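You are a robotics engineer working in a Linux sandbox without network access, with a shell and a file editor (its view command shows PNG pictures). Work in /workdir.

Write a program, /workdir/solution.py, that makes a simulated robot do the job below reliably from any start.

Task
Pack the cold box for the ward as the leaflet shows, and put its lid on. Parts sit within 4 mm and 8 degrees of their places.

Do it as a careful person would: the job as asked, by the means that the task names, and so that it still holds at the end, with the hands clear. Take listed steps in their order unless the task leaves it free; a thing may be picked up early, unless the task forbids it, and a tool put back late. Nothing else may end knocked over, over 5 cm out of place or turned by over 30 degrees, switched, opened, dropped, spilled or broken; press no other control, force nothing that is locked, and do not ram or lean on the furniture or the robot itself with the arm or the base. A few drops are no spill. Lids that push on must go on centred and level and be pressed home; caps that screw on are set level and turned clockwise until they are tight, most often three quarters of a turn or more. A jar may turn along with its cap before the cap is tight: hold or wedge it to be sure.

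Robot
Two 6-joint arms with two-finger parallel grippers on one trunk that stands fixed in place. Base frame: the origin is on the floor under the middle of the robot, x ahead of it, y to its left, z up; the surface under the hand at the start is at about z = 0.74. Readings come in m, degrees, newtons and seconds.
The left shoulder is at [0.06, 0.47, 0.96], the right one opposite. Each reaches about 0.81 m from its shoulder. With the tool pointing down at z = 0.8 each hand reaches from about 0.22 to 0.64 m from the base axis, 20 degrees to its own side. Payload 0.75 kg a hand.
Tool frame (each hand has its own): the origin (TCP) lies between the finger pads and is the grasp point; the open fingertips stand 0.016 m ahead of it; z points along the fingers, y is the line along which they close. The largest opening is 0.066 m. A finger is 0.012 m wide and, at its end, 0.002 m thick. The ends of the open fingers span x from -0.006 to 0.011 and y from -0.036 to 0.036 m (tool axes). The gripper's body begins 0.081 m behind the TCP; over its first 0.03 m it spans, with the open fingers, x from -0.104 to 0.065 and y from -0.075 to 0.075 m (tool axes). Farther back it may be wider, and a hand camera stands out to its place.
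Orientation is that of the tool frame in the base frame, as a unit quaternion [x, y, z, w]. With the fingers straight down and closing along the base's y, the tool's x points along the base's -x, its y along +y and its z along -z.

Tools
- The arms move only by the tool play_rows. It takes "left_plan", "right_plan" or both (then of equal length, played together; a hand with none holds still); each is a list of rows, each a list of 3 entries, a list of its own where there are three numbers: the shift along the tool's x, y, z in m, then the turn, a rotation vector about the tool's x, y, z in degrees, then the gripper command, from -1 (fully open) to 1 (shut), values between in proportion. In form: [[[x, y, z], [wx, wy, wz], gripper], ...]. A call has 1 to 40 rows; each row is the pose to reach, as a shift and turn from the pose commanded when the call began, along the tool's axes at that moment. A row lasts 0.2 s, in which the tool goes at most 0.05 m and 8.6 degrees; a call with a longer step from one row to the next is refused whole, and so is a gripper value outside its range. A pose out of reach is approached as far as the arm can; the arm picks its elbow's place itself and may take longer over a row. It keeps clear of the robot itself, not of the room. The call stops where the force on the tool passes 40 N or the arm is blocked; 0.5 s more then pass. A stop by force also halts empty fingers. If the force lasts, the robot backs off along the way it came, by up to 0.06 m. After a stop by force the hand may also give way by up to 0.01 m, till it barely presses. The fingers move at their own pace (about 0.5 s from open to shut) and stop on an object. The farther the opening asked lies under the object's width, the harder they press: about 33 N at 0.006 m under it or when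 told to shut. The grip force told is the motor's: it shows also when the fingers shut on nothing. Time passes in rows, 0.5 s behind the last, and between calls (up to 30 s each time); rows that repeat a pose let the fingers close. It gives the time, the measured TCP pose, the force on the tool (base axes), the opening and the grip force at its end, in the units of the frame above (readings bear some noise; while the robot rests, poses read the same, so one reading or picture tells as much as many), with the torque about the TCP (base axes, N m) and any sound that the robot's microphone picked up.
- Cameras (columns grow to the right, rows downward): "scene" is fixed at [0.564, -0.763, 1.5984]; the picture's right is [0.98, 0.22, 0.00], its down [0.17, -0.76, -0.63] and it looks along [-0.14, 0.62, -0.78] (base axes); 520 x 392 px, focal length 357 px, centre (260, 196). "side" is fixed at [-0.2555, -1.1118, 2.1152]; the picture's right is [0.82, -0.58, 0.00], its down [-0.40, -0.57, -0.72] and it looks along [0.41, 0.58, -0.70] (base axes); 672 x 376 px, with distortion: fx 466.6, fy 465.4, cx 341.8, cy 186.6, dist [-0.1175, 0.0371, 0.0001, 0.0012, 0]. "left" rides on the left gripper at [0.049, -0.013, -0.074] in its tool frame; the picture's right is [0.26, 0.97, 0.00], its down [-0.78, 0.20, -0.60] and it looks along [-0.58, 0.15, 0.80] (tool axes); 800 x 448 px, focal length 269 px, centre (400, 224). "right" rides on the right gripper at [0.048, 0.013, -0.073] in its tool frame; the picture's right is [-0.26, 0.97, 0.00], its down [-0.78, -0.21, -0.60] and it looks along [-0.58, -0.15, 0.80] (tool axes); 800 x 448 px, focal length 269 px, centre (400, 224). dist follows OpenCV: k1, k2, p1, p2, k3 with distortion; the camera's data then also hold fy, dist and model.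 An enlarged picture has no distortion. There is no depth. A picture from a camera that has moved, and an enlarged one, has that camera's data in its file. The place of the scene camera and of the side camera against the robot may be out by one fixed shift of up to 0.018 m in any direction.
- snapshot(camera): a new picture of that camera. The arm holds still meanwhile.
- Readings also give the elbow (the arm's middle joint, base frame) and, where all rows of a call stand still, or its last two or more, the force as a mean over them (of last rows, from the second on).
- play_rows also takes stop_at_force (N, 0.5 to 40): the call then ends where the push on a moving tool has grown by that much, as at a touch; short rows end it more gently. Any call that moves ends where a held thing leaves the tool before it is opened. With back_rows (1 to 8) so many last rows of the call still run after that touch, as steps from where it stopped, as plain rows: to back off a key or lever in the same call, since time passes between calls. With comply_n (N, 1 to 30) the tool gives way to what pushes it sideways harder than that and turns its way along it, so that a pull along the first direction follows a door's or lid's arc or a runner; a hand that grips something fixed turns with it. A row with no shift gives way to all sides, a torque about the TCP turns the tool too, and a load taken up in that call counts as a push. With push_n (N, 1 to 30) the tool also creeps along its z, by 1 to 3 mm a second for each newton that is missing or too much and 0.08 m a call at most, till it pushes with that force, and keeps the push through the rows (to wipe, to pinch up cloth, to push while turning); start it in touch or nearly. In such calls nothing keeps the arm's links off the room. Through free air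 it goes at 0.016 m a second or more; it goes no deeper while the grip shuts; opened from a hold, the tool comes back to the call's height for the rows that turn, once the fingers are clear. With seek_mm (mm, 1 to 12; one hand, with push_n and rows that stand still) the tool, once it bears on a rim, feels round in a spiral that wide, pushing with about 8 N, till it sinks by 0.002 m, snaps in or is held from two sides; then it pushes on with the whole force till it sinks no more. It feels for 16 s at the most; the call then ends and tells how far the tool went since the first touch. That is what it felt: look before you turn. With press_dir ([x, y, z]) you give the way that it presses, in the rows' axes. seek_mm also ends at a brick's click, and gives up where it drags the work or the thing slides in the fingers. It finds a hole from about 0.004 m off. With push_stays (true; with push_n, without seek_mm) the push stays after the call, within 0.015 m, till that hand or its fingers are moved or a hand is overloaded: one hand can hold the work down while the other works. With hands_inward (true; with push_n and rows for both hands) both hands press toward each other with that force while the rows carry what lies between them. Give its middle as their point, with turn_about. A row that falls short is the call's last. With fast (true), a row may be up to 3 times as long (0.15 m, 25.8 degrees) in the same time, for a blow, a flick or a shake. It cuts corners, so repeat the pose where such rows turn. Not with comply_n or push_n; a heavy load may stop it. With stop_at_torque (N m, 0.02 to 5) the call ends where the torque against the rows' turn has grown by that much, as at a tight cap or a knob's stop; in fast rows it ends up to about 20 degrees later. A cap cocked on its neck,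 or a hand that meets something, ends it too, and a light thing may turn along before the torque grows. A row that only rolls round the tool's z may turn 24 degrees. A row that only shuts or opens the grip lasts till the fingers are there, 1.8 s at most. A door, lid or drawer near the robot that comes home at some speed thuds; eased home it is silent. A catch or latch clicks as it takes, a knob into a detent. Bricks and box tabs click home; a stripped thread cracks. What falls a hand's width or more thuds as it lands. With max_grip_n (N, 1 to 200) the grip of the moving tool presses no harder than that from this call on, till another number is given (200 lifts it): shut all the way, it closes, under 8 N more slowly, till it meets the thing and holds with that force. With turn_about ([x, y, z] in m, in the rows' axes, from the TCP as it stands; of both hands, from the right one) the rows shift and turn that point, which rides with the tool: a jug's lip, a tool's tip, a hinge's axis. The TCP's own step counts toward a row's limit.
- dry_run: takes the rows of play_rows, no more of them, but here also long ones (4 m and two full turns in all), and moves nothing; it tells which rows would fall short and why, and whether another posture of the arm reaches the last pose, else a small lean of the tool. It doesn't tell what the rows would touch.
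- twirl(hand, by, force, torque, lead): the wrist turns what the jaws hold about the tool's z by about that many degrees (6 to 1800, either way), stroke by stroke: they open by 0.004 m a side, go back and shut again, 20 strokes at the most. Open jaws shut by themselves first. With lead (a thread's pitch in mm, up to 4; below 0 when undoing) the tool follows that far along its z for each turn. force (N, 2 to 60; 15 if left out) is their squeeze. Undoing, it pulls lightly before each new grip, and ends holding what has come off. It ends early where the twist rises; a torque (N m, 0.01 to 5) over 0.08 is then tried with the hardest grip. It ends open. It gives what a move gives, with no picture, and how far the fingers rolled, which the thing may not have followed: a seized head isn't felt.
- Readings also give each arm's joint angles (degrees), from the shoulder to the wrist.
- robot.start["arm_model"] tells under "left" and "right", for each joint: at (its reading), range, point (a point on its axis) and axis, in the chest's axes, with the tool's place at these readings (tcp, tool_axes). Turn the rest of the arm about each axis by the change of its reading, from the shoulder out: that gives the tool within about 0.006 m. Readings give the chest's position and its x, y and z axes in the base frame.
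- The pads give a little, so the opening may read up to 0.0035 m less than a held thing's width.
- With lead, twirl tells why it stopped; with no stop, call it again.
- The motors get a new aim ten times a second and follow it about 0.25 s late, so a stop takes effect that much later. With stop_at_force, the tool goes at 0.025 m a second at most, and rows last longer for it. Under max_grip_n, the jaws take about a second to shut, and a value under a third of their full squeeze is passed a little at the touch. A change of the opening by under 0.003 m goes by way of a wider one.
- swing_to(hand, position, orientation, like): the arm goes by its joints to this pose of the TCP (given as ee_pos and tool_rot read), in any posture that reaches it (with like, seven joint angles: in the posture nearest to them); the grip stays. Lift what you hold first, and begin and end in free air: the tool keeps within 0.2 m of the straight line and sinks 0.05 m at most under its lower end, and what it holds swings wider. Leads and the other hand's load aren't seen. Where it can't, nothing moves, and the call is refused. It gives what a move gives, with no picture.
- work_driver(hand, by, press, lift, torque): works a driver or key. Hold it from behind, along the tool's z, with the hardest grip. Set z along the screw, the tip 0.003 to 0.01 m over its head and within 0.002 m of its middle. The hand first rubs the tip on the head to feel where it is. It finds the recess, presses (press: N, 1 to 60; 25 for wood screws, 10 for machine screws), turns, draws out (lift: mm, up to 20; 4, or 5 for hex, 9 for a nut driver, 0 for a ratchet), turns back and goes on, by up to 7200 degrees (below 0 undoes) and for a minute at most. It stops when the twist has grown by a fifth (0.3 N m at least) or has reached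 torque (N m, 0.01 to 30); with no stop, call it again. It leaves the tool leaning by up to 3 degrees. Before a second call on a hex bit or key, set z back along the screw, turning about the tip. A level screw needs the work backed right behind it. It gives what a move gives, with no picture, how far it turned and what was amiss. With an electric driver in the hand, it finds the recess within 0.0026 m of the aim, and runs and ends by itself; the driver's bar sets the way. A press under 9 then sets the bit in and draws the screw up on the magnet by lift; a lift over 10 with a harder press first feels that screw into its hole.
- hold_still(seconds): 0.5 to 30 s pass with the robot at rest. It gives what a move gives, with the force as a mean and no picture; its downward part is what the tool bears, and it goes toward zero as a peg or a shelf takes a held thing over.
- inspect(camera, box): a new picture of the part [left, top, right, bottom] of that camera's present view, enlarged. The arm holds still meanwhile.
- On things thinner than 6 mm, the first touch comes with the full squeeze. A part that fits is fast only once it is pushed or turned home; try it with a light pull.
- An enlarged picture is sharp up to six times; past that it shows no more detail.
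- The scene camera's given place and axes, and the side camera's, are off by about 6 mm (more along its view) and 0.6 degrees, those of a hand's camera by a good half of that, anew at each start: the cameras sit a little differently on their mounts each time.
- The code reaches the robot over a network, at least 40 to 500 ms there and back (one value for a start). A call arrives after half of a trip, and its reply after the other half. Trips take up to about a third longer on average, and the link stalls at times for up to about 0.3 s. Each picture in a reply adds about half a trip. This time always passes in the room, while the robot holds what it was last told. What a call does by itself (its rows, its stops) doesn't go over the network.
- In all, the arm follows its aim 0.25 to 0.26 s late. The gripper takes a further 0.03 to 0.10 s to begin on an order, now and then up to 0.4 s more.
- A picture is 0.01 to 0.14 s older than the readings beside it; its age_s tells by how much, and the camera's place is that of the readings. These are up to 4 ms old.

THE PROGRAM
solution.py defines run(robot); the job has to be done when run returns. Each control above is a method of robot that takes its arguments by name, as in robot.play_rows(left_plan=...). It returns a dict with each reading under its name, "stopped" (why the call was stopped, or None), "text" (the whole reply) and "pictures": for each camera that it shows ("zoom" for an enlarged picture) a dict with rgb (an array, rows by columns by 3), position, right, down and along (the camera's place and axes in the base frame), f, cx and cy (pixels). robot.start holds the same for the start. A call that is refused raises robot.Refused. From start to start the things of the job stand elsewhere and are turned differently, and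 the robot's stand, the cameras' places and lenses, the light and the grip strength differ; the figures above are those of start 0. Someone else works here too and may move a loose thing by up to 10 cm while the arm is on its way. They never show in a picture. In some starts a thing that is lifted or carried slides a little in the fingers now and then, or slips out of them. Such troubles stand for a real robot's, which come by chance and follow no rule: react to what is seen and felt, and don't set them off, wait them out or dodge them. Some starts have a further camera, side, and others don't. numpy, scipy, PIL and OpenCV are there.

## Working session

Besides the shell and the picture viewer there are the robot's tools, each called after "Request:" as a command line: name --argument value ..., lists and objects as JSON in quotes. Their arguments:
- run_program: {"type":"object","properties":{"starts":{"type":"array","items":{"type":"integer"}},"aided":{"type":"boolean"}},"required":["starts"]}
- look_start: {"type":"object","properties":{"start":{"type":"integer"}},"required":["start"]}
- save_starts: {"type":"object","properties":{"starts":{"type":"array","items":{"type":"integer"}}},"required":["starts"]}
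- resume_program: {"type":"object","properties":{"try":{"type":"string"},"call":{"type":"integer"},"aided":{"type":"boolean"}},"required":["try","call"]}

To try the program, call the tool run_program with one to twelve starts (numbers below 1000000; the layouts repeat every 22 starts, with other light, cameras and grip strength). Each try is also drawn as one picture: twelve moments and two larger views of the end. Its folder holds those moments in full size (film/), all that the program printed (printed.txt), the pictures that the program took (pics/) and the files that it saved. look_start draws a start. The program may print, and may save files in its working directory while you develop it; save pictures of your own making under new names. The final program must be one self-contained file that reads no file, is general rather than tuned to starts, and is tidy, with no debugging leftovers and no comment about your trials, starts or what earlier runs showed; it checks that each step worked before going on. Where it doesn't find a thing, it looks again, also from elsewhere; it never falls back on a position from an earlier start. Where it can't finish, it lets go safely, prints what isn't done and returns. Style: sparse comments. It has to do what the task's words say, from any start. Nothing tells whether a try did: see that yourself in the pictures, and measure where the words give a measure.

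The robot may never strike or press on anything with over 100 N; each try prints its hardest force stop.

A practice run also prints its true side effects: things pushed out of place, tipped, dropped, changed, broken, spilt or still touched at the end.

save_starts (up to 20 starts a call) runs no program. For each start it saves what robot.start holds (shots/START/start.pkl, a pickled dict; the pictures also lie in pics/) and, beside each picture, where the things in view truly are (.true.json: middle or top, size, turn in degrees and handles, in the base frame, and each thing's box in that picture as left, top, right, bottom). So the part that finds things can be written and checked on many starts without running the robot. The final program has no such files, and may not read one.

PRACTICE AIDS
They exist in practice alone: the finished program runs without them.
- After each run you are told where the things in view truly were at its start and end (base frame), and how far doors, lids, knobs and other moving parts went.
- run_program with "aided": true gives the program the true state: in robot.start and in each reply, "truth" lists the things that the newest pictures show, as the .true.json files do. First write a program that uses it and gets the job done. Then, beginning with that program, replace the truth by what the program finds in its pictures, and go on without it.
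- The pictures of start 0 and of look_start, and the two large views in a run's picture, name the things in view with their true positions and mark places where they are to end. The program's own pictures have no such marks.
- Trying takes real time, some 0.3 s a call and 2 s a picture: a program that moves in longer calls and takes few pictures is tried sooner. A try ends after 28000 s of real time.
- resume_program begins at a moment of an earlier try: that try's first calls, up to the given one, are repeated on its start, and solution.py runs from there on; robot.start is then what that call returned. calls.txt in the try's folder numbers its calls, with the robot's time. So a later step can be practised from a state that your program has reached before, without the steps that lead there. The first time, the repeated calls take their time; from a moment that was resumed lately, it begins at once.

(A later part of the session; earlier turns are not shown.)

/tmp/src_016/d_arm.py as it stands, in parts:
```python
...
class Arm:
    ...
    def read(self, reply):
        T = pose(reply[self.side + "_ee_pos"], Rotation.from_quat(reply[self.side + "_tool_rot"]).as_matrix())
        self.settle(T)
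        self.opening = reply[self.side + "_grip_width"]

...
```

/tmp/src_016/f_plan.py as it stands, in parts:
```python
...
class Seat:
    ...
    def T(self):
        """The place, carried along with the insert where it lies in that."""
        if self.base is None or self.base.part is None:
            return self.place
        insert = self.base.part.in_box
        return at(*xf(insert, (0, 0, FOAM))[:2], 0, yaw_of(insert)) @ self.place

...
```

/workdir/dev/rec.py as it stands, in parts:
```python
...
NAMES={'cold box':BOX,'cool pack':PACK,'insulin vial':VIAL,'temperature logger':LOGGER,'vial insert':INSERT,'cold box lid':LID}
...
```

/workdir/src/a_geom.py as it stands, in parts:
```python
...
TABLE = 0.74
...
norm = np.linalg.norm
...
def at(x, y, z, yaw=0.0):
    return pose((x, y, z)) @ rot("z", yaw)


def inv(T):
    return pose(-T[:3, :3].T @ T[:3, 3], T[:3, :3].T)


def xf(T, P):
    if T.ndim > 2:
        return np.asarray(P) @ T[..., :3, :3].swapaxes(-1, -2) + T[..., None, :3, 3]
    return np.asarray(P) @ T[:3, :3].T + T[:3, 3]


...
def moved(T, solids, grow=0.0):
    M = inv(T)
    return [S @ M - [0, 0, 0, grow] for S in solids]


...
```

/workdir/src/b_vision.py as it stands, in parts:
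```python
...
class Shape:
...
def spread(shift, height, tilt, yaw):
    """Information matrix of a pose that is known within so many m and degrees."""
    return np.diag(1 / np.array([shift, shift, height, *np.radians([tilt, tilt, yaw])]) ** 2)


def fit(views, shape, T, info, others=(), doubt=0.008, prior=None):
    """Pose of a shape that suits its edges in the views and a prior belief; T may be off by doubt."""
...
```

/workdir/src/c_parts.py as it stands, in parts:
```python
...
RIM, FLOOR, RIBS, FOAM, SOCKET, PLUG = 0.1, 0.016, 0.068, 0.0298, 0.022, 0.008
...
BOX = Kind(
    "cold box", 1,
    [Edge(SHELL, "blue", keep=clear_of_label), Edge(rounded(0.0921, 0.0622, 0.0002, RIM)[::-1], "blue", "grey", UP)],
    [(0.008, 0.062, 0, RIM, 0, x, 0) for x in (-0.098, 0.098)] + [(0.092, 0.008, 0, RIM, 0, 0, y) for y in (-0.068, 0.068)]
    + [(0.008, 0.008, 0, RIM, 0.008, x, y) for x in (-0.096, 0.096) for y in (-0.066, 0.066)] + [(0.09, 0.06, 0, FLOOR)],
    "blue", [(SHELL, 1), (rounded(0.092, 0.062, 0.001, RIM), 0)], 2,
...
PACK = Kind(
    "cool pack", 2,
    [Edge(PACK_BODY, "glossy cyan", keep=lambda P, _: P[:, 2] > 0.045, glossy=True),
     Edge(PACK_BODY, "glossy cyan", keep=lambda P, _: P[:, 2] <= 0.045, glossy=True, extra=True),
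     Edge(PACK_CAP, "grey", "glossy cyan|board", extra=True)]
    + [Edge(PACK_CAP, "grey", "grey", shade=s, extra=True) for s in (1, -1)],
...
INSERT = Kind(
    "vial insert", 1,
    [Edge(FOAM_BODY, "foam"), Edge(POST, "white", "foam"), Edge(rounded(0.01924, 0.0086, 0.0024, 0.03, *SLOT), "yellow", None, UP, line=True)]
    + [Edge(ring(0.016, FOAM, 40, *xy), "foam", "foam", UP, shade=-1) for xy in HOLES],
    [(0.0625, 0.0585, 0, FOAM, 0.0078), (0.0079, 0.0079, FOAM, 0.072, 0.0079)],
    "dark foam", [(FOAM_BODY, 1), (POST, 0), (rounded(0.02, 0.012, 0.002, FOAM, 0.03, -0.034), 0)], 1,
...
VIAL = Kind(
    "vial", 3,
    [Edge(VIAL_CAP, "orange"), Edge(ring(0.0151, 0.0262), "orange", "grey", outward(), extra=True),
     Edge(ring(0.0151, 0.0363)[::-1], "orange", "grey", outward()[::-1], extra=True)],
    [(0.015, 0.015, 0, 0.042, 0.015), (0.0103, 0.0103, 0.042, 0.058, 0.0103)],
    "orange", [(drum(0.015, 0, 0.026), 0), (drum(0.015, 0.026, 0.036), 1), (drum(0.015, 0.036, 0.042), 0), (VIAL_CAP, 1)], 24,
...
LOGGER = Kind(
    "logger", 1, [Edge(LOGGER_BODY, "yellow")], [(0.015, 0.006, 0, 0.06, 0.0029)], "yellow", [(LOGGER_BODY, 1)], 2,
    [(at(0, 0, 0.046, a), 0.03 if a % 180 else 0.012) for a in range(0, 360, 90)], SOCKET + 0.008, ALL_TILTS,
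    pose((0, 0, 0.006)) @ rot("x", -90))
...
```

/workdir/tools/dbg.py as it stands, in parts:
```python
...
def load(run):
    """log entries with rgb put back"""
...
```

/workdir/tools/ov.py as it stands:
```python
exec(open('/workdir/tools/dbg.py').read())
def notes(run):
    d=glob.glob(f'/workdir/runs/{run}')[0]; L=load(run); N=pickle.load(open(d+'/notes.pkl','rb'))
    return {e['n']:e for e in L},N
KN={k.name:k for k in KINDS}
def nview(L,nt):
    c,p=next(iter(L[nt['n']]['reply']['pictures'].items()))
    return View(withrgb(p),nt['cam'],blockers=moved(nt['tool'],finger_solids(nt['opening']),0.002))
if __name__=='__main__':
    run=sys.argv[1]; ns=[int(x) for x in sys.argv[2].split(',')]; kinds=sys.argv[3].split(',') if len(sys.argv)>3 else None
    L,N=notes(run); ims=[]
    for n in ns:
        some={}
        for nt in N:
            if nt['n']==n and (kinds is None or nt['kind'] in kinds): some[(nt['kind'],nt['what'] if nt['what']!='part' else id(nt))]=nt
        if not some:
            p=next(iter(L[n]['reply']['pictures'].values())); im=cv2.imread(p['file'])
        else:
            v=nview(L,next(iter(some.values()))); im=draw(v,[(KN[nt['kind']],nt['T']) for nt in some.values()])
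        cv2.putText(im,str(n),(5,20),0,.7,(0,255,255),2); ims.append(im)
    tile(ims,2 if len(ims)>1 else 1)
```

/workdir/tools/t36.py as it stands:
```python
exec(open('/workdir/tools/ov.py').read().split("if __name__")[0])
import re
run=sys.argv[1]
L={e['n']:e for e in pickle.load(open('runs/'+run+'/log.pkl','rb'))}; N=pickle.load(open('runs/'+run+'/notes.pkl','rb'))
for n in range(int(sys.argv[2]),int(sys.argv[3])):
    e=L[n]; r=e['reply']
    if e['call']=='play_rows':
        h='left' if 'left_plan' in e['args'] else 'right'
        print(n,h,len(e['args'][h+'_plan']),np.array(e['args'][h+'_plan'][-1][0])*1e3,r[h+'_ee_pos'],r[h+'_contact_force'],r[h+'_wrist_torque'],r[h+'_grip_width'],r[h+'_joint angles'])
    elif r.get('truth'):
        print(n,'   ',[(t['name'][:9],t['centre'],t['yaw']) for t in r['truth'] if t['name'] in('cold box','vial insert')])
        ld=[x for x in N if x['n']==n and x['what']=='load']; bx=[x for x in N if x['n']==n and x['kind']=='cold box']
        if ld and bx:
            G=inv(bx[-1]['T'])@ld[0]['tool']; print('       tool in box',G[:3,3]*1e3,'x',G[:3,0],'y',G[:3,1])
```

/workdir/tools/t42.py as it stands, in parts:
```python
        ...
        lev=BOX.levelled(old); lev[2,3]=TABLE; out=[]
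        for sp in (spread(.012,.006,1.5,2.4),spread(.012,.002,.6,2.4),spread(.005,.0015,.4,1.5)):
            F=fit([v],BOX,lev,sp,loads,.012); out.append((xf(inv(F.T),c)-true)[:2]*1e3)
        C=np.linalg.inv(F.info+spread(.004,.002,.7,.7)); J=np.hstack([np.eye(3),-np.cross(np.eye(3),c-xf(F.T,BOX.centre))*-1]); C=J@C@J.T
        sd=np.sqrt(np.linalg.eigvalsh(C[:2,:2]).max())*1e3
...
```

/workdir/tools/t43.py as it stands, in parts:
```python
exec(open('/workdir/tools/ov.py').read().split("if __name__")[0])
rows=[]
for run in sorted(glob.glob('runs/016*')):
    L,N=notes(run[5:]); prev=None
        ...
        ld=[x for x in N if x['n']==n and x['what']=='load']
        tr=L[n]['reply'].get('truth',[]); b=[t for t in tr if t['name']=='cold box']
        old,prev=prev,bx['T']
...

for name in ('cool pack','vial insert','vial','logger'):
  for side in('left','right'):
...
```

```bash
cd /workdir && cat > tools/t44.py <<'EOF'
exec(open('/workdir/tools/ov.py').read().split("if __name__")[0])
import copy
def variant(extras):
    E=[copy.copy(e) for e in INSERT.edges]
    for k in extras: E[k].extra=True
    return Shape(E,INSERT.solids,INSERT.centre)
V={'now':INSERT,'holes':variant([3,4,5]),'all':variant([0,1,3,4,5])}
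res={k:[] for k in V}; rng=np.random.default_rng(0)
for run in sorted(glob.glob('runs/016*')):
    if run.endswith('start7'): continue
    L,N=notes(run[5:]); 
    for nt in N:
        n=nt['n']
        if nt['what']!='part' or nt['kind']!='vial insert': continue
        tr=L[n]['reply'].get('truth',[]); b=[t for t in tr if t['name']=='cold box']; i=[t for t in tr if t['name']=='vial insert']
        bx=[x for x in N if x['n']==n and x['what']=='box']
        if not b or not i or not bx or bx[0]['count']<60 or bx[0]['share']<.7 or norm(np.subtract(b[0]['centre'],i[0]['centre']))>.01: continue
        B=at(*b[0]['centre'][:2],TABLE,b[0]['yaw']); true=xf(inv(B),i[0]['centre'])[:2]
        v=nview(L,nt); T=bx[0]['T']; ld=[x for x in N if x['n']==n and x['what']=='load']
        others=moved(T,BOX.solids)+[S for x in ld for S in moved(x['T'],KN[x['kind']].solids,.004)]
        for t in tr:
            k=NAMES.get(t['name'])
            p=xf(inv(B),t['centre'])
            if k in(PACK,VIAL,LOGGER) and abs(p[0])<.09 and abs(p[1])<.06 and p[2]<.056: others+=moved(T@at(p[0],p[1],p[2]-k.height/2),k.solids)
        others+=[S for s in(-1,1) for S in moved(T@at(s*.078,0,FLOOR),PACK.solids)]
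        d=rng.normal(0,.002,2)
        for k,sh in V.items():
            F=fit([v],sh,T@at(*d,FLOOR),spread(.002,.0012,.6,1.5),others,.007)
            e=xf(inv(T)@F.T,(0,0,FOAM))[:2]-true
            res[k].append((F.count,F.share,norm(e)*1e3,norm(d-true)*1e3))
for k,R in res.items():
    R=np.array(R); print(k,len(R))
    for lo,hi in((0,.3),(.3,.45),(.45,.6),(.6,.75),(.75,1.1)):
        for c0,c1 in((0,20),(20,40),(40,999)):
            s=R[(R[:,1]>=lo)&(R[:,1]<hi)&(R[:,0]>=c0)&(R[:,0]<c1)]
            if len(s): print('  share',lo,'count',c0,len(s),'rms %.1f max %.1f (start rms %.1f)'%(np.sqrt((s[:,2]**2).mean()),s[:,2].max(),np.sqrt((s[:,3]**2).mean())))
EOF
python3 tools/t44.py
```

```text
now 231
  share 0 count 0 21 rms 3.2 max 6.6 (start rms 3.3)
  share 0 count 20 12 rms 5.1 max 8.7 (start rms 4.8)
  share 0 count 40 4 rms 2.4 max 4.3 (start rms 4.0)
  share 0.3 count 0 5 rms 2.9 max 3.8 (start rms 3.6)
  share 0.3 count 20 14 rms 2.9 max 5.5 (start rms 3.3)
  share 0.3 count 40 28 rms 1.7 max 4.9 (start rms 3.3)
  share 0.45 count 0 1 rms 2.3 max 2.3 (start rms 3.0)
  share 0.45 count 20 9 rms 2.8 max 5.6 (start rms 3.3)
  share 0.45 count 40 42 rms 1.5 max 6.0 (start rms 3.5)
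  share 0.6 count 20 2 rms 2.1 max 2.5 (start rms 2.6)
  share 0.6 count 40 61 rms 1.0 max 4.0 (start rms 3.2)
  share 0.75 count 20 3 rms 2.0 max 3.2 (start rms 3.2)
  share 0.75 count 40 29 rms 1.3 max 2.9 (start rms 3.0)
holes 231
  share 0 count 0 19 rms 3.4 max 6.6 (start rms 3.4)
  share 0 count 20 5 rms 5.8 max 8.7 (start rms 5.3)
  share 0 count 40 3 rms 2.6 max 4.3 (start rms 4.4)
  share 0.3 count 0 7 rms 2.4 max 3.8 (start rms 3.2)
  share 0.3 count 20 13 rms 3.6 max 7.3 (start rms 3.7)
  share 0.3 count 40 18 rms 1.5 max 3.1 (start rms 3.6)
  share 0.45 count 20 15 rms 3.2 max 5.6 (start rms 3.7)
  share 0.45 count 40 33 rms 1.8 max 6.0 (start rms 3.5)
  share 0.6 count 0 1 rms 2.3 max 2.3 (start rms 3.0)
  share 0.6 count 20 4 rms 1.7 max 2.5 (start rms 2.2)
  share 0.6 count 40 66 rms 1.2 max 4.0 (start rms 3.1)
  share 0.75 count 20 3 rms 2.0 max 3.2 (start rms 3.2)
  share 0.75 count 40 44 rms 1.2 max 2.9 (start rms 3.1)
all 231
  share 0 count 0 17 rms 3.4 max 6.6 (start rms 3.4)
  share 0 count 20 1 rms 8.7 max 8.7 (start rms 7.3)
  share 0.3 count 0 1 rms 2.3 max 2.3 (start rms 2.6)
  share 0.3 count 20 2 rms 5.1 max 6.5 (start rms 6.1)
  share 0.45 count 0 1 rms 4.3 max 4.3 (start rms 3.9)
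  share 0.45 count 20 7 rms 4.9 max 7.3 (start rms 3.9)
  share 0.45 count 40 7 rms 3.0 max 4.9 (start rms 4.1)
  share 0.6 count 0 1 rms 3.8 max 3.8 (start rms 5.6)
  share 0.6 count 20 11 rms 3.2 max 5.0 (start rms 3.4)
  share 0.6 count 40 6 rms 2.8 max 6.0 (start rms 3.8)
  share 0.75 count 0 7 rms 2.1 max 3.6 (start rms 2.6)
  share 0.75 count 20 19 rms 2.4 max 5.5 (start rms 3.3)
  share 0.75 count 40 151 rms 1.2 max 4.0 (start rms 3.2)
```

```bash
cd /workdir && cat tools/t39.py; python3 tools/t39.py | tail -40; python3 tools/t38.py | cut -c1-200
```

```text
exec(open('/workdir/tools/ov.py').read().split("if __name__")[0])
import re
rows=[]
for run in sorted(glob.glob('runs/016*')):
    N=pickle.load(open(run+'/notes.pkl','rb'))
    for line in open(run+'/debug.txt'):
        m=re.match(r' *(\d+) MOVE (.*) (left|right) at.* a(\d+) p(-?\d+)',line)
        if not m: continue
        n=int(m.group(1)); ld=[x for x in N if n<x['n']<n+12 and x['what']=='load']
        if not ld or ld[0]['count']<15: continue
        k=KN[ld[0]['kind']]; g=k.grasps[int(m.group(4)),np.argmin(abs(k.pitches-int(m.group(5))))]
        rows.append((k.name,int(m.group(5)),run[9:],m.group(3),xf(inv(ld[0]['tool'])@ld[0]['T'],xf(g,(PAD_X,0,.005)))*1e3-[3,0,5]))
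for k in KN:
    R=sorted([r for r in rows if r[0]==k],key=lambda r:r[1])
    if R: print(k,' '.join('p%d:%.1f/%.1f'%(r[1],r[4][0],r[4][2]) for r in R))
lid p0:-0.2/-1.2 p0:-1.2/-1.3 p0:2.2/2.5 p0:-2.1/-2.4 p7:-1.0/-2.8 p7:1.4/0.9 p7:0.9/-0.4 p7:-0.5/-1.4 p15:0.9/0.7 p22:0.5/-0.6 p22:1.0/0.5 p37:-1.1/1.0
vial insert p-45:0.7/-0.9 p0:-0.9/-1.8 p0:-0.1/-3.1 p0:-0.6/-0.2 p0:0.2/-0.7 p7:-0.9/-1.5 p7:0.4/-2.6 p7:0.2/-0.9 p7:2.1/0.6 p15:1.2/-1.2 p22:0.7/-0.9 p22:1.4/2.7 p22:2.4/0.6
cool pack p-15:-0.6/-0.2 p-7:0.2/-0.6 p-7:0.1/-0.4 p-7:2.0/-0.2 p-7:1.3/-0.4 p-7:0.5/-0.6 p-7:1.8/-0.4 p-7:0.4/-0.9 p-7:-1.4/-0.7 p-7:-1.4/-0.5 p-7:0.9/-0.6 p-7:0.9/-0.0 p-7:-0.3/-0.5 p-7:-0.1/-1.1 p0:0.8/-2.5 p0:-0.7/3.1 p0:0.9/-0.8 p0:-0.5/-0.0 p15:1.5/-0.3 p22:-0.1/-1.2 p22:0.5/-1.1 p22:0.3/-1.3 p22:1.7/0.4 p22:0.5/-0.1 p22:2.8/1.4 p22:2.0/0.1 p30:0.2/-0.6 p37:1.0/0.1 p52:-3.0/1.7 p82:-1.0/8.2
vial p-97:0.2/-1.7 p-52:5.4/2.5 p-45:-1.0/-1.7 p-30:2.6/1.2 p-22:0.8/-0.4 p-7:-0.5/0.8 p0:-1.3/-2.0 p0:-0.9/-2.1 p0:0.1/-1.3 p0:1.2/-1.2 p0:-0.1/-2.1 p0:1.0/-1.7 p0:1.0/-1.7 p0:-0.3/0.0 p0:-0.0/-0.9 p0:-1.1/-0.7 p0:-2.7/-2.1 p0:-1.2/-0.7 p0:-0.3/-1.1 p0:-0.9/-2.2 p0:-0.7/-2.2 p0:-0.9/0.1 p0:0.6/-0.8 p0:-1.8/-2.9 p0:-0.2/-0.1 p0:1.6/0.8 p7:-0.0/-1.8 p7:1.9/-0.5 p7:1.8/1.0 p7:0.8/-1.2 p7:0.8/-1.2 p7:-0.8/-2.4 p7:-0.1/-1.8 p7:-0.3/0.5 p7:-1.0/-0.7 p7:-0.9/-0.8 p7:2.1/-0.1 p7:2.1/-0.7 p7:3.1/-0.5 p7:0.9/-0.8 p7:1.1/-0.9 p7:-0.2/-1.6 p15:0.2/-0.5 p15:1.6/-0.4 p15:0.9/-0.1 p15:2.4/1.6 p15:1.0/-1.0 p37:2.0/0.4 p52:-0.9/-1.7
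logger p-15:-0.5/-4.5 p-7:2.2/-3.4 p-7:-0.6/1.3 p0:1.3/-1.7 p0:-0.5/-0.4 p0:-0.6/-0.4 p0:-3.1/-3.7 p0:-0.8/-1.6 p0:-0.4/-0.5 p7:-0.8/-2.2 p7:-0.8/-2.2 p7:-2.4/-0.3 p7:2.4/-0.2 p15:2.3/2.4 p52:1.5/-1.6
015_start1 79 a0 p22 h 22.5 x -11.6 cap in tool [ 7.3 -0.6  6.8] rim edge [ 6.5  0.  12.7] model -1.2 F [  0.  -3. -22.] tau [ 0.05  0.32 -0.09]
015_start1 99 a0 p22 h 21.9 x -13.5 cap in tool [ 7.4 -0.3  6.9] rim edge [ 8.2  0.  11.5] model -1.5 F [ -4.  -3. -22.] tau [-0.05  0.26 -0.15]
015_start1 119 a0 p22 h 19.5 x -9.9 cap in tool [ 6.7 -0.5  7.4] rim edge [ 1.3  0.4 13.3] model -0.6 F [ -4.  -6. -22.] tau [ 0.21  0.18 -0.01]
015_start1 139 a0 p22 h 12.4 x -6.6 cap in tool [ 6.7 -0.5  7.9] rim edge [-1.8  0.7 10. ] model -3.2 F [ -4.  -6. -20.] tau [-0.1   0.03 -0.03]
015_start1 198 a12 p22 h 21.3 x -10.1 cap in tool [ 6.1 -0.6  7.5] rim edge [ 4.1  0.2 13.1] model -0.4 F [ -2.  -2. -20.] tau [ 0.02  0.35 -0.13]
015_start1 224 a12 p22 h 18.2 x -9.5 cap in tool [ 6.  -0.6  7.8] rim edge [ 1.6  0.3 11.9] model -1.6 F [ -4.  -5. -22.] tau [ 0.12  0.19 -0.05]
015_start1 260 a12 p30 h 20.2 x -10.4 cap in tool [ 5.7 -0.7  7.7] rim edge [ 4.6  0.2 11.9] model -1.2 F [ -2.  -4. -21.] tau [ 0.04  0.33 -0.1 ]
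015_start1 286 a12 p30 h 15.6 x -8.4 cap in tool [ 5.3 -0.8  8.4] rim edge [-1.5  0.5 11.8] model -2.1 F [ -5.  -4. -19.] tau [ 0.22  0.09 -0.  ]
015_start1 308 a12 p30 h 11.7 x -7.0 cap in tool [ 6.  -0.4  7.9] rim edge [-3.2  0.9 10.9] model -2.7 F [ -3.  -4. -19.] tau [-0.15  0.03  0.08]
015_start1 326 a12 p30 h 10.3 x -7.3 cap in tool [ 6.2 -0.4  7.6] rim edge [-3.7  1.1  9. ] model -4.4 F [ -5.  -6. -18.] tau [-0.17  0.06 -0.02]
015_start1 362 a12 p37 h 20.6 x -9.1 cap in tool [ 8.2 -0.5  5.3] rim edge [ 8.4 -0.1 10.6] model -2.5 F [ -2.  -3. -21.] tau [ 0.28  0.26 -0.11]
015_start1 382 a12 p37 h 20.2 x -11.6 cap in tool [ 8.4 -0.4  5.3] rim edge [ 7.3 -0.1  9.6] model -3.2 F [ -3.  -4. -22.] tau [-0.05  0.17 -0.03]
015_start5 117 a0 p22 h 21.9 x -10.2 cap in tool [ 5.2 -0.6  8.8] rim edge [ 3.6  0.2 13.7] model -0.2 F [ -1.   3. -23.] tau [-0.33  0.32  0.06]
015_start9 81 a0 p22 h 19.6 x -11.6 cap in tool [ 7.4 -0.3  8.9] rim edge [ 6.3 -0.1 11.4] model -2.3 F [ -3.  -2. -20.] tau [ 0.01  0.27 -0.12]
015_start9 97 a0 p22 h 16.4 x -8.2 cap in tool [ 7.6 -0.2  9.2] rim edge [ 2.4 -0.  11. ] model -2.2 F [ -2.  -3. -20.] tau [ 0.06  0.23 -0.01]
015_start9 113 a0 p22 h 15.5 x -7.9 cap in tool [ 7.9 -0.2  9.2] rim edge [-0.3 -0.1 11.5] model -1.8 F [ -1.  -2. -21.] tau [ 0.3  0.2 -0.1]
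016_start10 83 a0 p22 h 13.0 x -0.5 cap in tool [ 4.6 -0.4  7.3] rim edge [-7.   0.2  6.4] model 2.2 F [-0. -0. -1.] tau [ 0.04  0.07 -0.06]
016_start11 91 a12 p22 h 17.2 x -0.7 cap in tool [ 4.9 -0.6  7.5] rim edge [-7.2  0.1 12.5] model 4.8 F [-0.  2. -2.] tau [ 0.09  0.14 -0.02]
016_start16 127 a12 p22 h 22.5 x 1.2 cap in tool [ 5.  -0.7  7.1] rim edge [-4.2  0.1 16.1] model 3.6 F [ -1.  -1. -11.] tau [ 0.14  0.38 -0.01]
016_start16 129 a12 p22 h 22.5 x 2.5 cap in tool [ 5.  -0.7  7.1] rim edge [-3.5  0.1 16. ] model 2.9 F [  0.  -4. -16.] tau [ 0.22  0.36 -0.13]
016_start16 131 a12 p22 h 22.6 x 3.4 cap in tool [ 5.  -0.7  7.1] rim edge [-3.1 -0.  16.1] model 2.7 F [ -1.  -2. -13.] tau [0.34 0.03 0.1 ]
016_start16 147 a12 p22 h 20.9 x -1.6 cap in tool [ 5.6 -0.5  9.5] rim edge [-6.1  0.3 18.1] model 6.1 F [-3.  0. -0.] tau [ 0.    0.06 -0.07]
016_start2 122 a0 p22 h 18.0 x 0.7 cap in tool [ 6.4 -0.6  8.5] rim edge [-6.6  0.1 14. ] model 4.9 F [ 3.  2. -3.] tau [-0.03  0.02 -0.03]
016_start3 93 a12 p22 h 21.5 x -1.0 cap in tool [5.3 0.4 7.9] rim edge [-4.1 -0.  15. ] model 3.0 F [ 1. -1. -2.] tau [-0.03 -0.11  0.07]
016_start4 102 a12 p30 h 20.9 x -2.3 cap in tool [ 5.2 -0.6  8.2] rim edge [-4.8 -1.1 19.1] model 5.5 F [ 2. -3. -6.] tau [ 0.02  0.03 -0.02]
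016_start4 104 a12 p30 h 20.0 x -3.3 cap in tool [ 5.2 -0.6  8.2] rim edge [-5.4 -1.1 18.4] model 5.4 F [-2. -2. -5.] tau [-0.08 -0.07 -0.02]
016_start6 134 a0 p37 h 16.7 x 0.6 cap in tool [ 7.  -0.6  8. ] rim edge [-3.4 -0.  15.3] model 2.4 F [ -0.  -2. -10.] tau [-0.06  0.1  -0.09]
016_start6 135 a0 p37 h 16.0 x -1.6 cap in tool [ 7.  -0.6  8. ] rim edge [-2.7 -0.  14.1] model 1.0 F [ -4.  -3. -12.] tau [-0.09  0.23 -0.16]
016_start6 137 a0 p37 h 15.8 x -1.9 cap in tool [ 7.  -0.6  8. ] rim edge [-2.7 -0.1 13.8] model 0.8 F [  2.  -7. -17.] tau [-0.24 -0.07 -0.01]
016_start6 139 a0 p37 h 15.2 x -1.8 cap in tool [ 7.  -0.6  8. ] rim edge [-3.5 -0.2 13.8] model 1.4 F [-5.  1. -3.] tau [-0.13 -0.03 -0.1 ]
016_start9 90 a0 p22 h 18.7 x 0.9 cap in tool [ 7.2 -0.3  8.8] rim edge [-3.   0.  16.1] model 2.5 F [ 1. -3. -7.] tau [0.06 0.15 0.01]
016_start9 91 a0 p22 h 18.7 x -3.2 cap in tool [ 7.2 -0.3  8.8] rim edge [-0.4 -0.  14.6] model 0.4 F [ -1.  -2. -15.] tau [-0.01  0.27 -0.11]
016_start9 93 a0 p22 h 18.8 x -3.6 cap in tool [ 7.2 -0.3  8.8] rim edge [-0.2 -0.  14.7] model 0.5 F [ -0.  -3. -17.] tau [ 0.09  0.15 -0.14]
016_start9 95 a0 p22 h 18.6 x -3.8 cap in tool [ 7.2 -0.3  8.8] rim edge [-0.2 -0.1 14.5] model 0.5 F [-1. -1. -7.] tau [-0.17 -0.11 -0.05]
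```

```bash
cd /workdir && sed -i 's/-np.cross(np.eye(3),c-xf(F.T,BOX.centre))\*-1/np.cross(np.eye(3),c-xf(F.T,BOX.centre)).T/; s/for sp in (spread(.012,.006,1.5,2.4),spread(.012,.002,.6,2.4),spread(.005,.0015,.4,1.5))/for sp in (spread(.012,.006,1.5,2.4),spread(.012,.003,.8,2.4),spread(.006,.003,.8,2))/' tools/t42.py && python3 tools/t42.py | grep -v "^logger"
```

```text
cool pack near 0.3 0.5 23 rms [0.8 0.7 0.7] max [1.8 1.5 1.5] count 178
cool pack far 0.3 0.5 3 rms [0.7 0.7 0.7] max [1.1 1.1 1.1] count 191
cool pack near 0.5 0.8 50 rms [0.9 0.7 0.7] max [1.8 1.4 1.4] count 160
cool pack far 0.5 0.8 5 rms [0.8 0.8 0.9] max [1.2 1.2 1.2] count 224
cool pack near 0.8 1.2 15 rms [1.2 0.9 0.9] max [2.2 2.  2. ] count 157
cool pack far 0.8 1.2 10 rms [1.  0.8 0.8] max [1.6 1.3 1.3] count 198
cool pack near 1.2 2 2 rms [1.6 1.5 1.1] max [2.  1.8 1.2] count 115
cool pack far 1.2 2 7 rms [1.8 2.1 2. ] max [2.8 3.8 3.2] count 127
cool pack near 2 9 59 rms [2.8 2.8 2.8] max [7.1 7.2 7.2] count 73
cool pack far 2 9 5 rms [2.6 3.7 3.1] max [4.9 7.2 5.7] count 100
vial insert near 0 0.3 3 rms [0.7 0.7 0.7] max [0.9 0.9 0.9] count 146
vial insert near 0.3 0.5 12 rms [0.8 0.8 0.8] max [1.4 1.3 1.3] count 113
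vial insert near 0.5 0.8 7 rms [0.6 0.6 0.6] max [0.9 0.8 0.8] count 91
vial insert near 0.8 1.2 6 rms [1.  0.9 0.9] max [1.4 1.1 1.1] count 92
vial insert far 0.8 1.2 2 rms [1.2 1.1 1.1] max [1.5 1.4 1.4] count 124
vial insert near 1.2 2 16 rms [1.4 1.3 1.3] max [2.6 1.9 1.9] count 74
vial insert far 1.2 2 5 rms [2.1 1.5 1.5] max [3.1 2.2 2.3] count 157
vial insert near 2 9 27 rms [2.7 2.7 2.6] max [4.5 4.5 4.5] count 11
vial insert far 2 9 5 rms [3.3 2.2 2.1] max [5.2 2.9 2.4] count 96
vial near 0 0.3 19 rms [1.2 1.2 1.2] max [2. 2. 2.] count 181
vial near 0.3 0.5 136 rms [1.7 1.7 1.7] max [2.7 2.7 2.7] count 148
vial near 0.5 0.8 28 rms [0.9 0.9 0.9] max [2.7 2.5 2.4] count 62
vial far 0.5 0.8 23 rms [1.2 1.  1. ] max [2.3 2.  2. ] count 206
vial near 0.8 1.2 9 rms [1.4 1.4 1.4] max [2.4 2.3 2.3] count 56
vial far 0.8 1.2 18 rms [1.3 1.1 1.1] max [2.  1.8 1.8] count 208
vial near 1.2 2 23 rms [1.6 1.3 1.2] max [3.5 2.4 2.3] count 78
vial far 1.2 2 4 rms [1.5 1.2 1.2] max [2.  1.7 1.7] count 200
vial near 2 9 24 rms [1.8 1.7 1.7] max [5.7 5.1 5.3] count 47
```

```bash
cd /workdir && awk '$1>=178 && $1<=205' runs/016_start11/debug.txt | cut -c1-170; python3 tools/t36.py 016_start11 184 196 | cut -c1-220; echo; awk '$1>=228 && $1<=305' runs/016_start2/debug.txt | grep -v " part " | cut -c1-170
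```

```text
178    load 94 0.94 [-0.0 0.0 0.1 mm 0.0 -0.0 0.0 deg] open 28.4
178    box 6 1.00 [0.0 -0.0 0.1 mm 0.1 -0.0 -0.0 deg]
178    part vial insert 182 0.72 [0.1 0.5 -0.8 mm 0.0 -0.1 -0.1 deg]
178    enter [0.4 0.9 8.4 mm 0.2 0.2 0.4 deg] 1.1 TRUE centre in box [-28. -29.  61.] yaw -126 tilt 1
179    home [0.8 -1.3 -0.4 mm -0.6 0.1 0.2 deg] 1.6 
183    box 85 0.99 [-0.1 0.3 0.6 mm 0.0 0.2 0.1 deg]
183    part vial insert 147 0.66 [1.0 -1.2 0.0 mm 0.0 -0.2 0.2 deg]
183    part vial 59 0.86 [3.5 1.0 -0.1 mm 0.5 -1.0 0.3 deg]
183  SEATED vial True [-28.6 -33.4  52.7] err 1.3 mm 1.1 deg TRUE centre in box [-27. -32.  53.] yaw -126 tilt 0
183 MOVE vial right at [ 0.641 -0.092  0.766] a2 p30 c9.2 > [ 0.55 -0.08] tilt 0 yaw -30 t=314
186    part vial 58 1.00 [1.6 -3.7 1.5 mm -0.5 0.5 -0.1 deg]
189    STOPPED stopped in row 5 (right hand): the force on the tool passed its limit at 40 N (the readings are from after the stop); the commanded pose is now the measure
189   grasp err [-10.2 0.5 -11.1 mm -0.0 -1.3 -0.2 deg]
190 MOVE vial right at [ 0.643 -0.096  0.768] a1 p37 c9.3 > [ 0.4  -0.12] tilt 0 yaw 150 t=333
192    part vial 57 1.00 [-0.3 -0.2 0.2 mm 0.1 -0.1 -0.4 deg]
194   grasp err [0.4 -0.1 -0.0 mm -0.2 0.1 0.0 deg]
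197    load 70 0.89 [-1.7 -0.9 -1.7 mm 0.1 0.3 -0.1 deg] open 28.3
199    load 66 0.86 [-0.2 -0.0 -0.0 mm 0.2 -0.0 -0.0 deg] open 28.3
199    box 63 0.68 [-0.9 8.5 -5.6 mm 1.2 -0.5 -0.7 deg]
201   down [-1.3 -1.1 -1.6 mm -0.4 -0.2 -0.3 deg]
204 MOVE vial right at [ 0.402 -0.12   0.768] a19 p7 c1.2  t=361
184 left 18 [ 457.3419  130.7752 -297.9169] [0.3395, 0.5005, 1.0163] [5.6, -0.7, 0.5] [-0.08, -0.1, 0.11] 0.0404 [0.4, -14.2, 0.0, 114.2, -9.5, 80.2, -87.8]
185 right 17 [-430.3856 -276.8769  109.9694] [0.6197, -0.1016, 0.8366] [-9.9, -6.5, 1.2] [-0.03, 0.07, 0.04] 0.0541 [33.8, 53.1, 0.0, 54.0, -2.2, 40.4, 4.4]
186     [('cold box', [0.31, 0.004, 0.79], 12.0), ('vial inse', [0.312, 0.003, 0.792], 12.0)]
187 right 4 [-4.76   -5.4934 23.2792] [0.6337, -0.0922, 0.8199] [-12.0, -7.0, 0.4] [0.1, -0.03, -0.05] 0.0541 [33.7, 59.3, 0.0, 45.0, -2.0, 43.0, 4.3]
188 right 6 [ 2.3654 -2.5286 34.7674] [0.6538, -0.0807, 0.8139] [-27.7, -17.2, 7.9] [0.04, -0.03, -0.06] 0.0541 [33.6, 67.2, 0.0, 31.0, -1.7, 47.2, 3.7]
189 right 5 [18.8701 -2.0689 16.8756] [0.6524, -0.0832, 0.8042] [8.6, 6.4, -0.5] [0.01, 0.09, 0.03] 0.0541 [33.5, 67.6, 0.0, 31.8, -1.8, 46.8, 3.4]
190 right 7 [ -8.3119   3.505  -65.8623] [0.6262, -0.0992, 0.8554] [12.2, 6.9, -2.4] [-0.03, 0.07, 0.05] 0.0541 [33.7, 52.8, 0.0, 51.2, -2.3, 42.4, 4.2]
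191 right 6 [19.3808 13.4031 11.5117] [0.6114, -0.0922, 0.8363] [10.0, 7.2, -3.3] [-0.07, 0.08, 0.01] 0.0541 [38.2, 51.0, 0.0, 60.8, -23.7, 33.3, 38.0]
192     [('cold box', [0.31, 0.004, 0.79], 12.0), ('vial inse', [0.312, 0.003, 0.792], 12.0)]
193 right 4 [12.656  -7.6053 37.2921] [0.6228, -0.0883, 0.8142] [-9.5, -6.8, 1.7] [0.08, -0.09, -0.05] 0.0541 [37.8, 55.9, 0.0, 55.5, -23.0, 33.8, 37.7]
194 right 6 [-2.3608 -4.266  34.5163] [0.6465, -0.0852, 0.7885] [-11.4, -8.8, 2.0] [0.07, -0.07, -0.01] 0.0541 [36.6, 64.1, 0.0, 44.2, -20.5, 35.9, 33.8]
195 right 3 [0. 0. 0.] [0.6483, -0.0864, 0.7892] [-10.2, -7.0, 4.1] [0.1, 0.03, 0.11] 0.0283 [36.6, 64.4, 0.0, 43.5, -21.2, 36.4, 34.0]

229    load 41 0.79 [0.0 0.1 0.3 mm -0.4 -0.0 -0.1 deg] open 28.7
229    box 213 0.96 [-0.6 0.0 0.0 mm -0.0 -0.3 -0.1 deg]
229    align [1.4 -1.3 31.5 mm 0.5 0.1 -0.1 deg] 1.9 TRUE centre in box [ 30. -31.  86.] yaw -180 tilt 1
231    load 49 0.94 [-0.2 0.2 0.7 mm 0.3 0.2 0.2 deg] open 28.7
231    box 204 0.95 [-0.2 -0.3 -0.0 mm -0.0 -0.1 -0.0 deg]
231    align [-0.9 -1.4 28.8 mm -0.4 0.3 0.0 deg] 1.6 TRUE centre in box [ 28. -31.  83.] yaw -180 tilt 2
233    load 49 0.94 [-0.0 0.1 0.1 mm 0.0 0.0 0.0 deg] open 28.7
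233    box 201 0.95 [0.1 -0.1 0.1 mm -0.0 -0.0 -0.0 deg]
233    align [-0.6 -0.9 29.0 mm -0.3 0.2 0.2 deg] 1.1 TRUE centre in box [ 28. -30.  83.] yaw -180 tilt 2
235    load 29 0.91 [0.1 -0.0 -0.0 mm -0.0 -0.1 -0.1 deg] open 28.7
235    box 162 0.94 [-0.4 0.2 -0.1 mm 0.0 0.2 0.0 deg]
235    enter [1.6 1.7 13.1 mm 0.2 -0.4 0.1 deg] 2.3 TRUE centre in box [ 30. -28.  67.] yaw -180 tilt 2
236    home [1.8 2.3 -0.2 mm 0.1 -0.4 0.1 deg] 3.0 
240    box 267 1.00 [0.9 0.3 -0.1 mm 0.2 0.2 0.1 deg]
240  SEATED logger True [ 30.9 -28.4  53.2] err 1.9 mm 0.5 deg TRUE centre in box [ 31. -29.  54.] yaw -180 tilt 0
242    box 300 0.97 [-1.0 0.5 0.4 mm 0.2 0.5 0.0 deg]
242  SEATED cool pack True [-79.3   2.7  52.1] err 3.4 mm 1.6 deg TRUE centre in box [-78.   3.  53.] yaw 179 tilt 0
242  SEATED cool pack True [79.3  1.1 51.8] err 1.9 mm 0.4 deg TRUE centre in box [80.  1. 53.] yaw 0 tilt 0
242  SEATED vial False [-29.8  31.6  52.8] err 1.3 mm 0.8 deg TRUE centre in box [-29.  32.  53.] yaw 81 tilt 0
242  SEATED vial False [28.3 30.7 52.4] err 1.2 mm 0.9 deg TRUE centre in box [29. 32. 53.] yaw -39 tilt 0
242  SEATED vial False [-32.  -29.1  51.5] err 1.7 mm 0.4 deg TRUE centre in box [-30. -28.  53.] yaw -140 tilt 0
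242  SEATED logger False [ 30.9 -28.4  53.2] err 1.9 mm 0.5 deg TRUE centre in box [ 31. -29.  54.] yaw -180 tilt 0
242 MOVE lid right at [ 0.526 -0.168  0.768] a0 p0 c0.1  t=432
248   grasp err [1.7 -0.5 1.4 mm 0.2 0.4 -0.2 deg]
251    load 93 0.89 [-0.5 -0.2 -0.0 mm 0.3 0.0 -0.2 deg] open 13.5
254    watch 59 1.00 111 0.82 [-6.1 4.4 129.6 mm 0.5 2.4 -178.2 deg]
256    watch 117 0.99 92 0.86 [1.6 1.0 107.5 mm -0.1 1.6 178.9 deg]
256    align [1.6 1.0 15.5 mm -1.1 -0.1 -1.1 deg] 3.8 TRUE centre in box [  2.   0. 130.] yaw 178 tilt 1
258    watch 90 0.47 52 0.84 [-2.5 -0.5 105.6 mm -1.5 1.3 179.6 deg]
258    align [2.4 -0.9 13.2 mm -0.3 -0.5 0.1 deg] 2.6 TRUE centre in box [  3.  -1. 128.] yaw 179 tilt 0
263    watch 47 1.00 138 0.91 [-1.8 -0.2 128.0 mm 1.5 -0.6 179.8 deg]
266    box 190 0.76 [1.3 -4.4 1.6 mm -0.7 0.0 -0.3 deg]
270    watch 60 1.00 125 0.83 [4.5 -4.6 123.8 mm 0.1 0.2 -180.0 deg]
272    watch 119 1.00 90 0.83 [-0.4 1.3 109.8 mm -0.1 0.5 179.9 deg]
272    align [-0.4 1.3 17.8 mm -0.3 -0.1 -0.1 deg] 1.6 TRUE centre in box [  0.   0. 133.] yaw -180 tilt 0
274    enter [-0.2 0.1 -0.1 mm -0.3 0.2 -0.2 deg] 0.5 TRUE centre in box [  1.  -1. 115.] yaw -180 tilt 0
278    align [1.8 -0.5 12.8 mm -0.3 -0.4 -0.2 deg] 2.2 TRUE centre in box [  2.  -2. 128.] yaw 179 tilt 1
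283    watch 56 1.00 119 0.78 [-1.9 -0.8 130.6 mm 0.5 -0.5 179.9 deg]
285    watch 124 1.00 85 0.79 [0.1 1.4 108.5 mm 0.4 -0.1 -179.8 deg]
285    align [0.1 1.4 16.5 mm -0.1 -0.2 0.2 deg] 1.6 TRUE centre in box [  1.   0. 131.] yaw -180 tilt 1
287    enter [-0.5 0.4 0.2 mm -0.1 -0.1 -0.1 deg] 0.8 TRUE centre in box [  0.  -1. 115.] yaw -180 tilt 0
291    align [-0.0 0.8 15.1 mm -0.1 -0.3 -0.2 deg] 1.2 TRUE centre in box [  1.   0. 130.] yaw -180 tilt 0
295    load 64 0.64 [0.2 1.1 -0.6 mm 1.0 -0.0 0.2 deg] open 13.5
297   down [2.6 2.7 0.8 mm 0.6 -0.6 0.3 deg]
300 MOVE lid right at [ 0.528 -0.164  0.767] a0 p0 c0.1  t=532
305   grasp err [-0.9 0.9 -2.7 mm -0.0 -0.0 -0.3 deg]
```

```bash
cd /workdir && python3 - <<'EOF'
import pickle
L=pickle.load(open('runs/016_start11/log.pkl','rb'))
print(L[0]['reply']['arm_model']['right']['range'])
for e in L:
    if e['n'] in(188,189): print(e['reply']['text'][:600])
EOF
python3 tools/ov.py 016_start2 256,258,263,274
```

```text
[[-175.0, 175.0], [-104.0, 70.0], [0.0, 0.0], [2.0, 178.0], [-175.0, 175.0], [-105.0, 126.0], [-175.0, 175.0]]
t: 328.9
left_ee_pos: [0.3381, 0.5007, 1.0159]
left_tool_rot: [0.703, 0.706, 0.057, -0.058]
left_contact_force: [4.0, -1.2, 0.5]
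left_wrist_torque: [-0.04, -0.04, 0.08]
left_grip_width: 0.0404
left_finger_force: 0.1
left_joint angles: [0.4, -14.4, 0.0, 114.4, -9.5, 80.3, -87.9]
left_elbow: [0.0406, 0.469, 1.265]
right_ee_pos: [0.6538, -0.0807, 0.8139]
right_tool_rot: [-0.252, 0.921, 0.083, 0.287]
right_contact_force: [-27.7, -17.2, 7.9]
right_wrist_torque: [0.04, -0.03, -0.06]
right_grip_width: 0.0541
right_finger_force: 0.0
right_joint angles: [33.6, 67.2, 0.0, 31.0, -1.7, 47.2, 3.7]
right_el
t: 330.7
left_ee_pos: [0.3379, 0.5008, 1.0158]
left_tool_rot: [0.703, 0.706, 0.057, -0.059]
left_contact_force: [0.7, 0.3, 0.1]
left_wrist_torque: [-0.04, 0.02, 0.03]
left_grip_width: 0.0404
left_finger_force: 0.1
left_joint angles: [0.4, -14.4, 0.0, 114.4, -9.5, 80.3, -87.9]
left_elbow: [0.0406, 0.469, 1.265]
right_ee_pos: [0.6524, -0.0832, 0.8042]
right_tool_rot: [-0.254, 0.922, 0.079, 0.281]
right_contact_force: [8.6, 6.4, -0.5]
right_wrist_torque: [0.01, 0.09, 0.03]
right_grip_width: 0.0541
right_finger_force: 0.1
right_joint angles: [33.5, 67.6, 0.0, 31.8, -1.8, 46.8, 3.4]
right_elbow: [0
```

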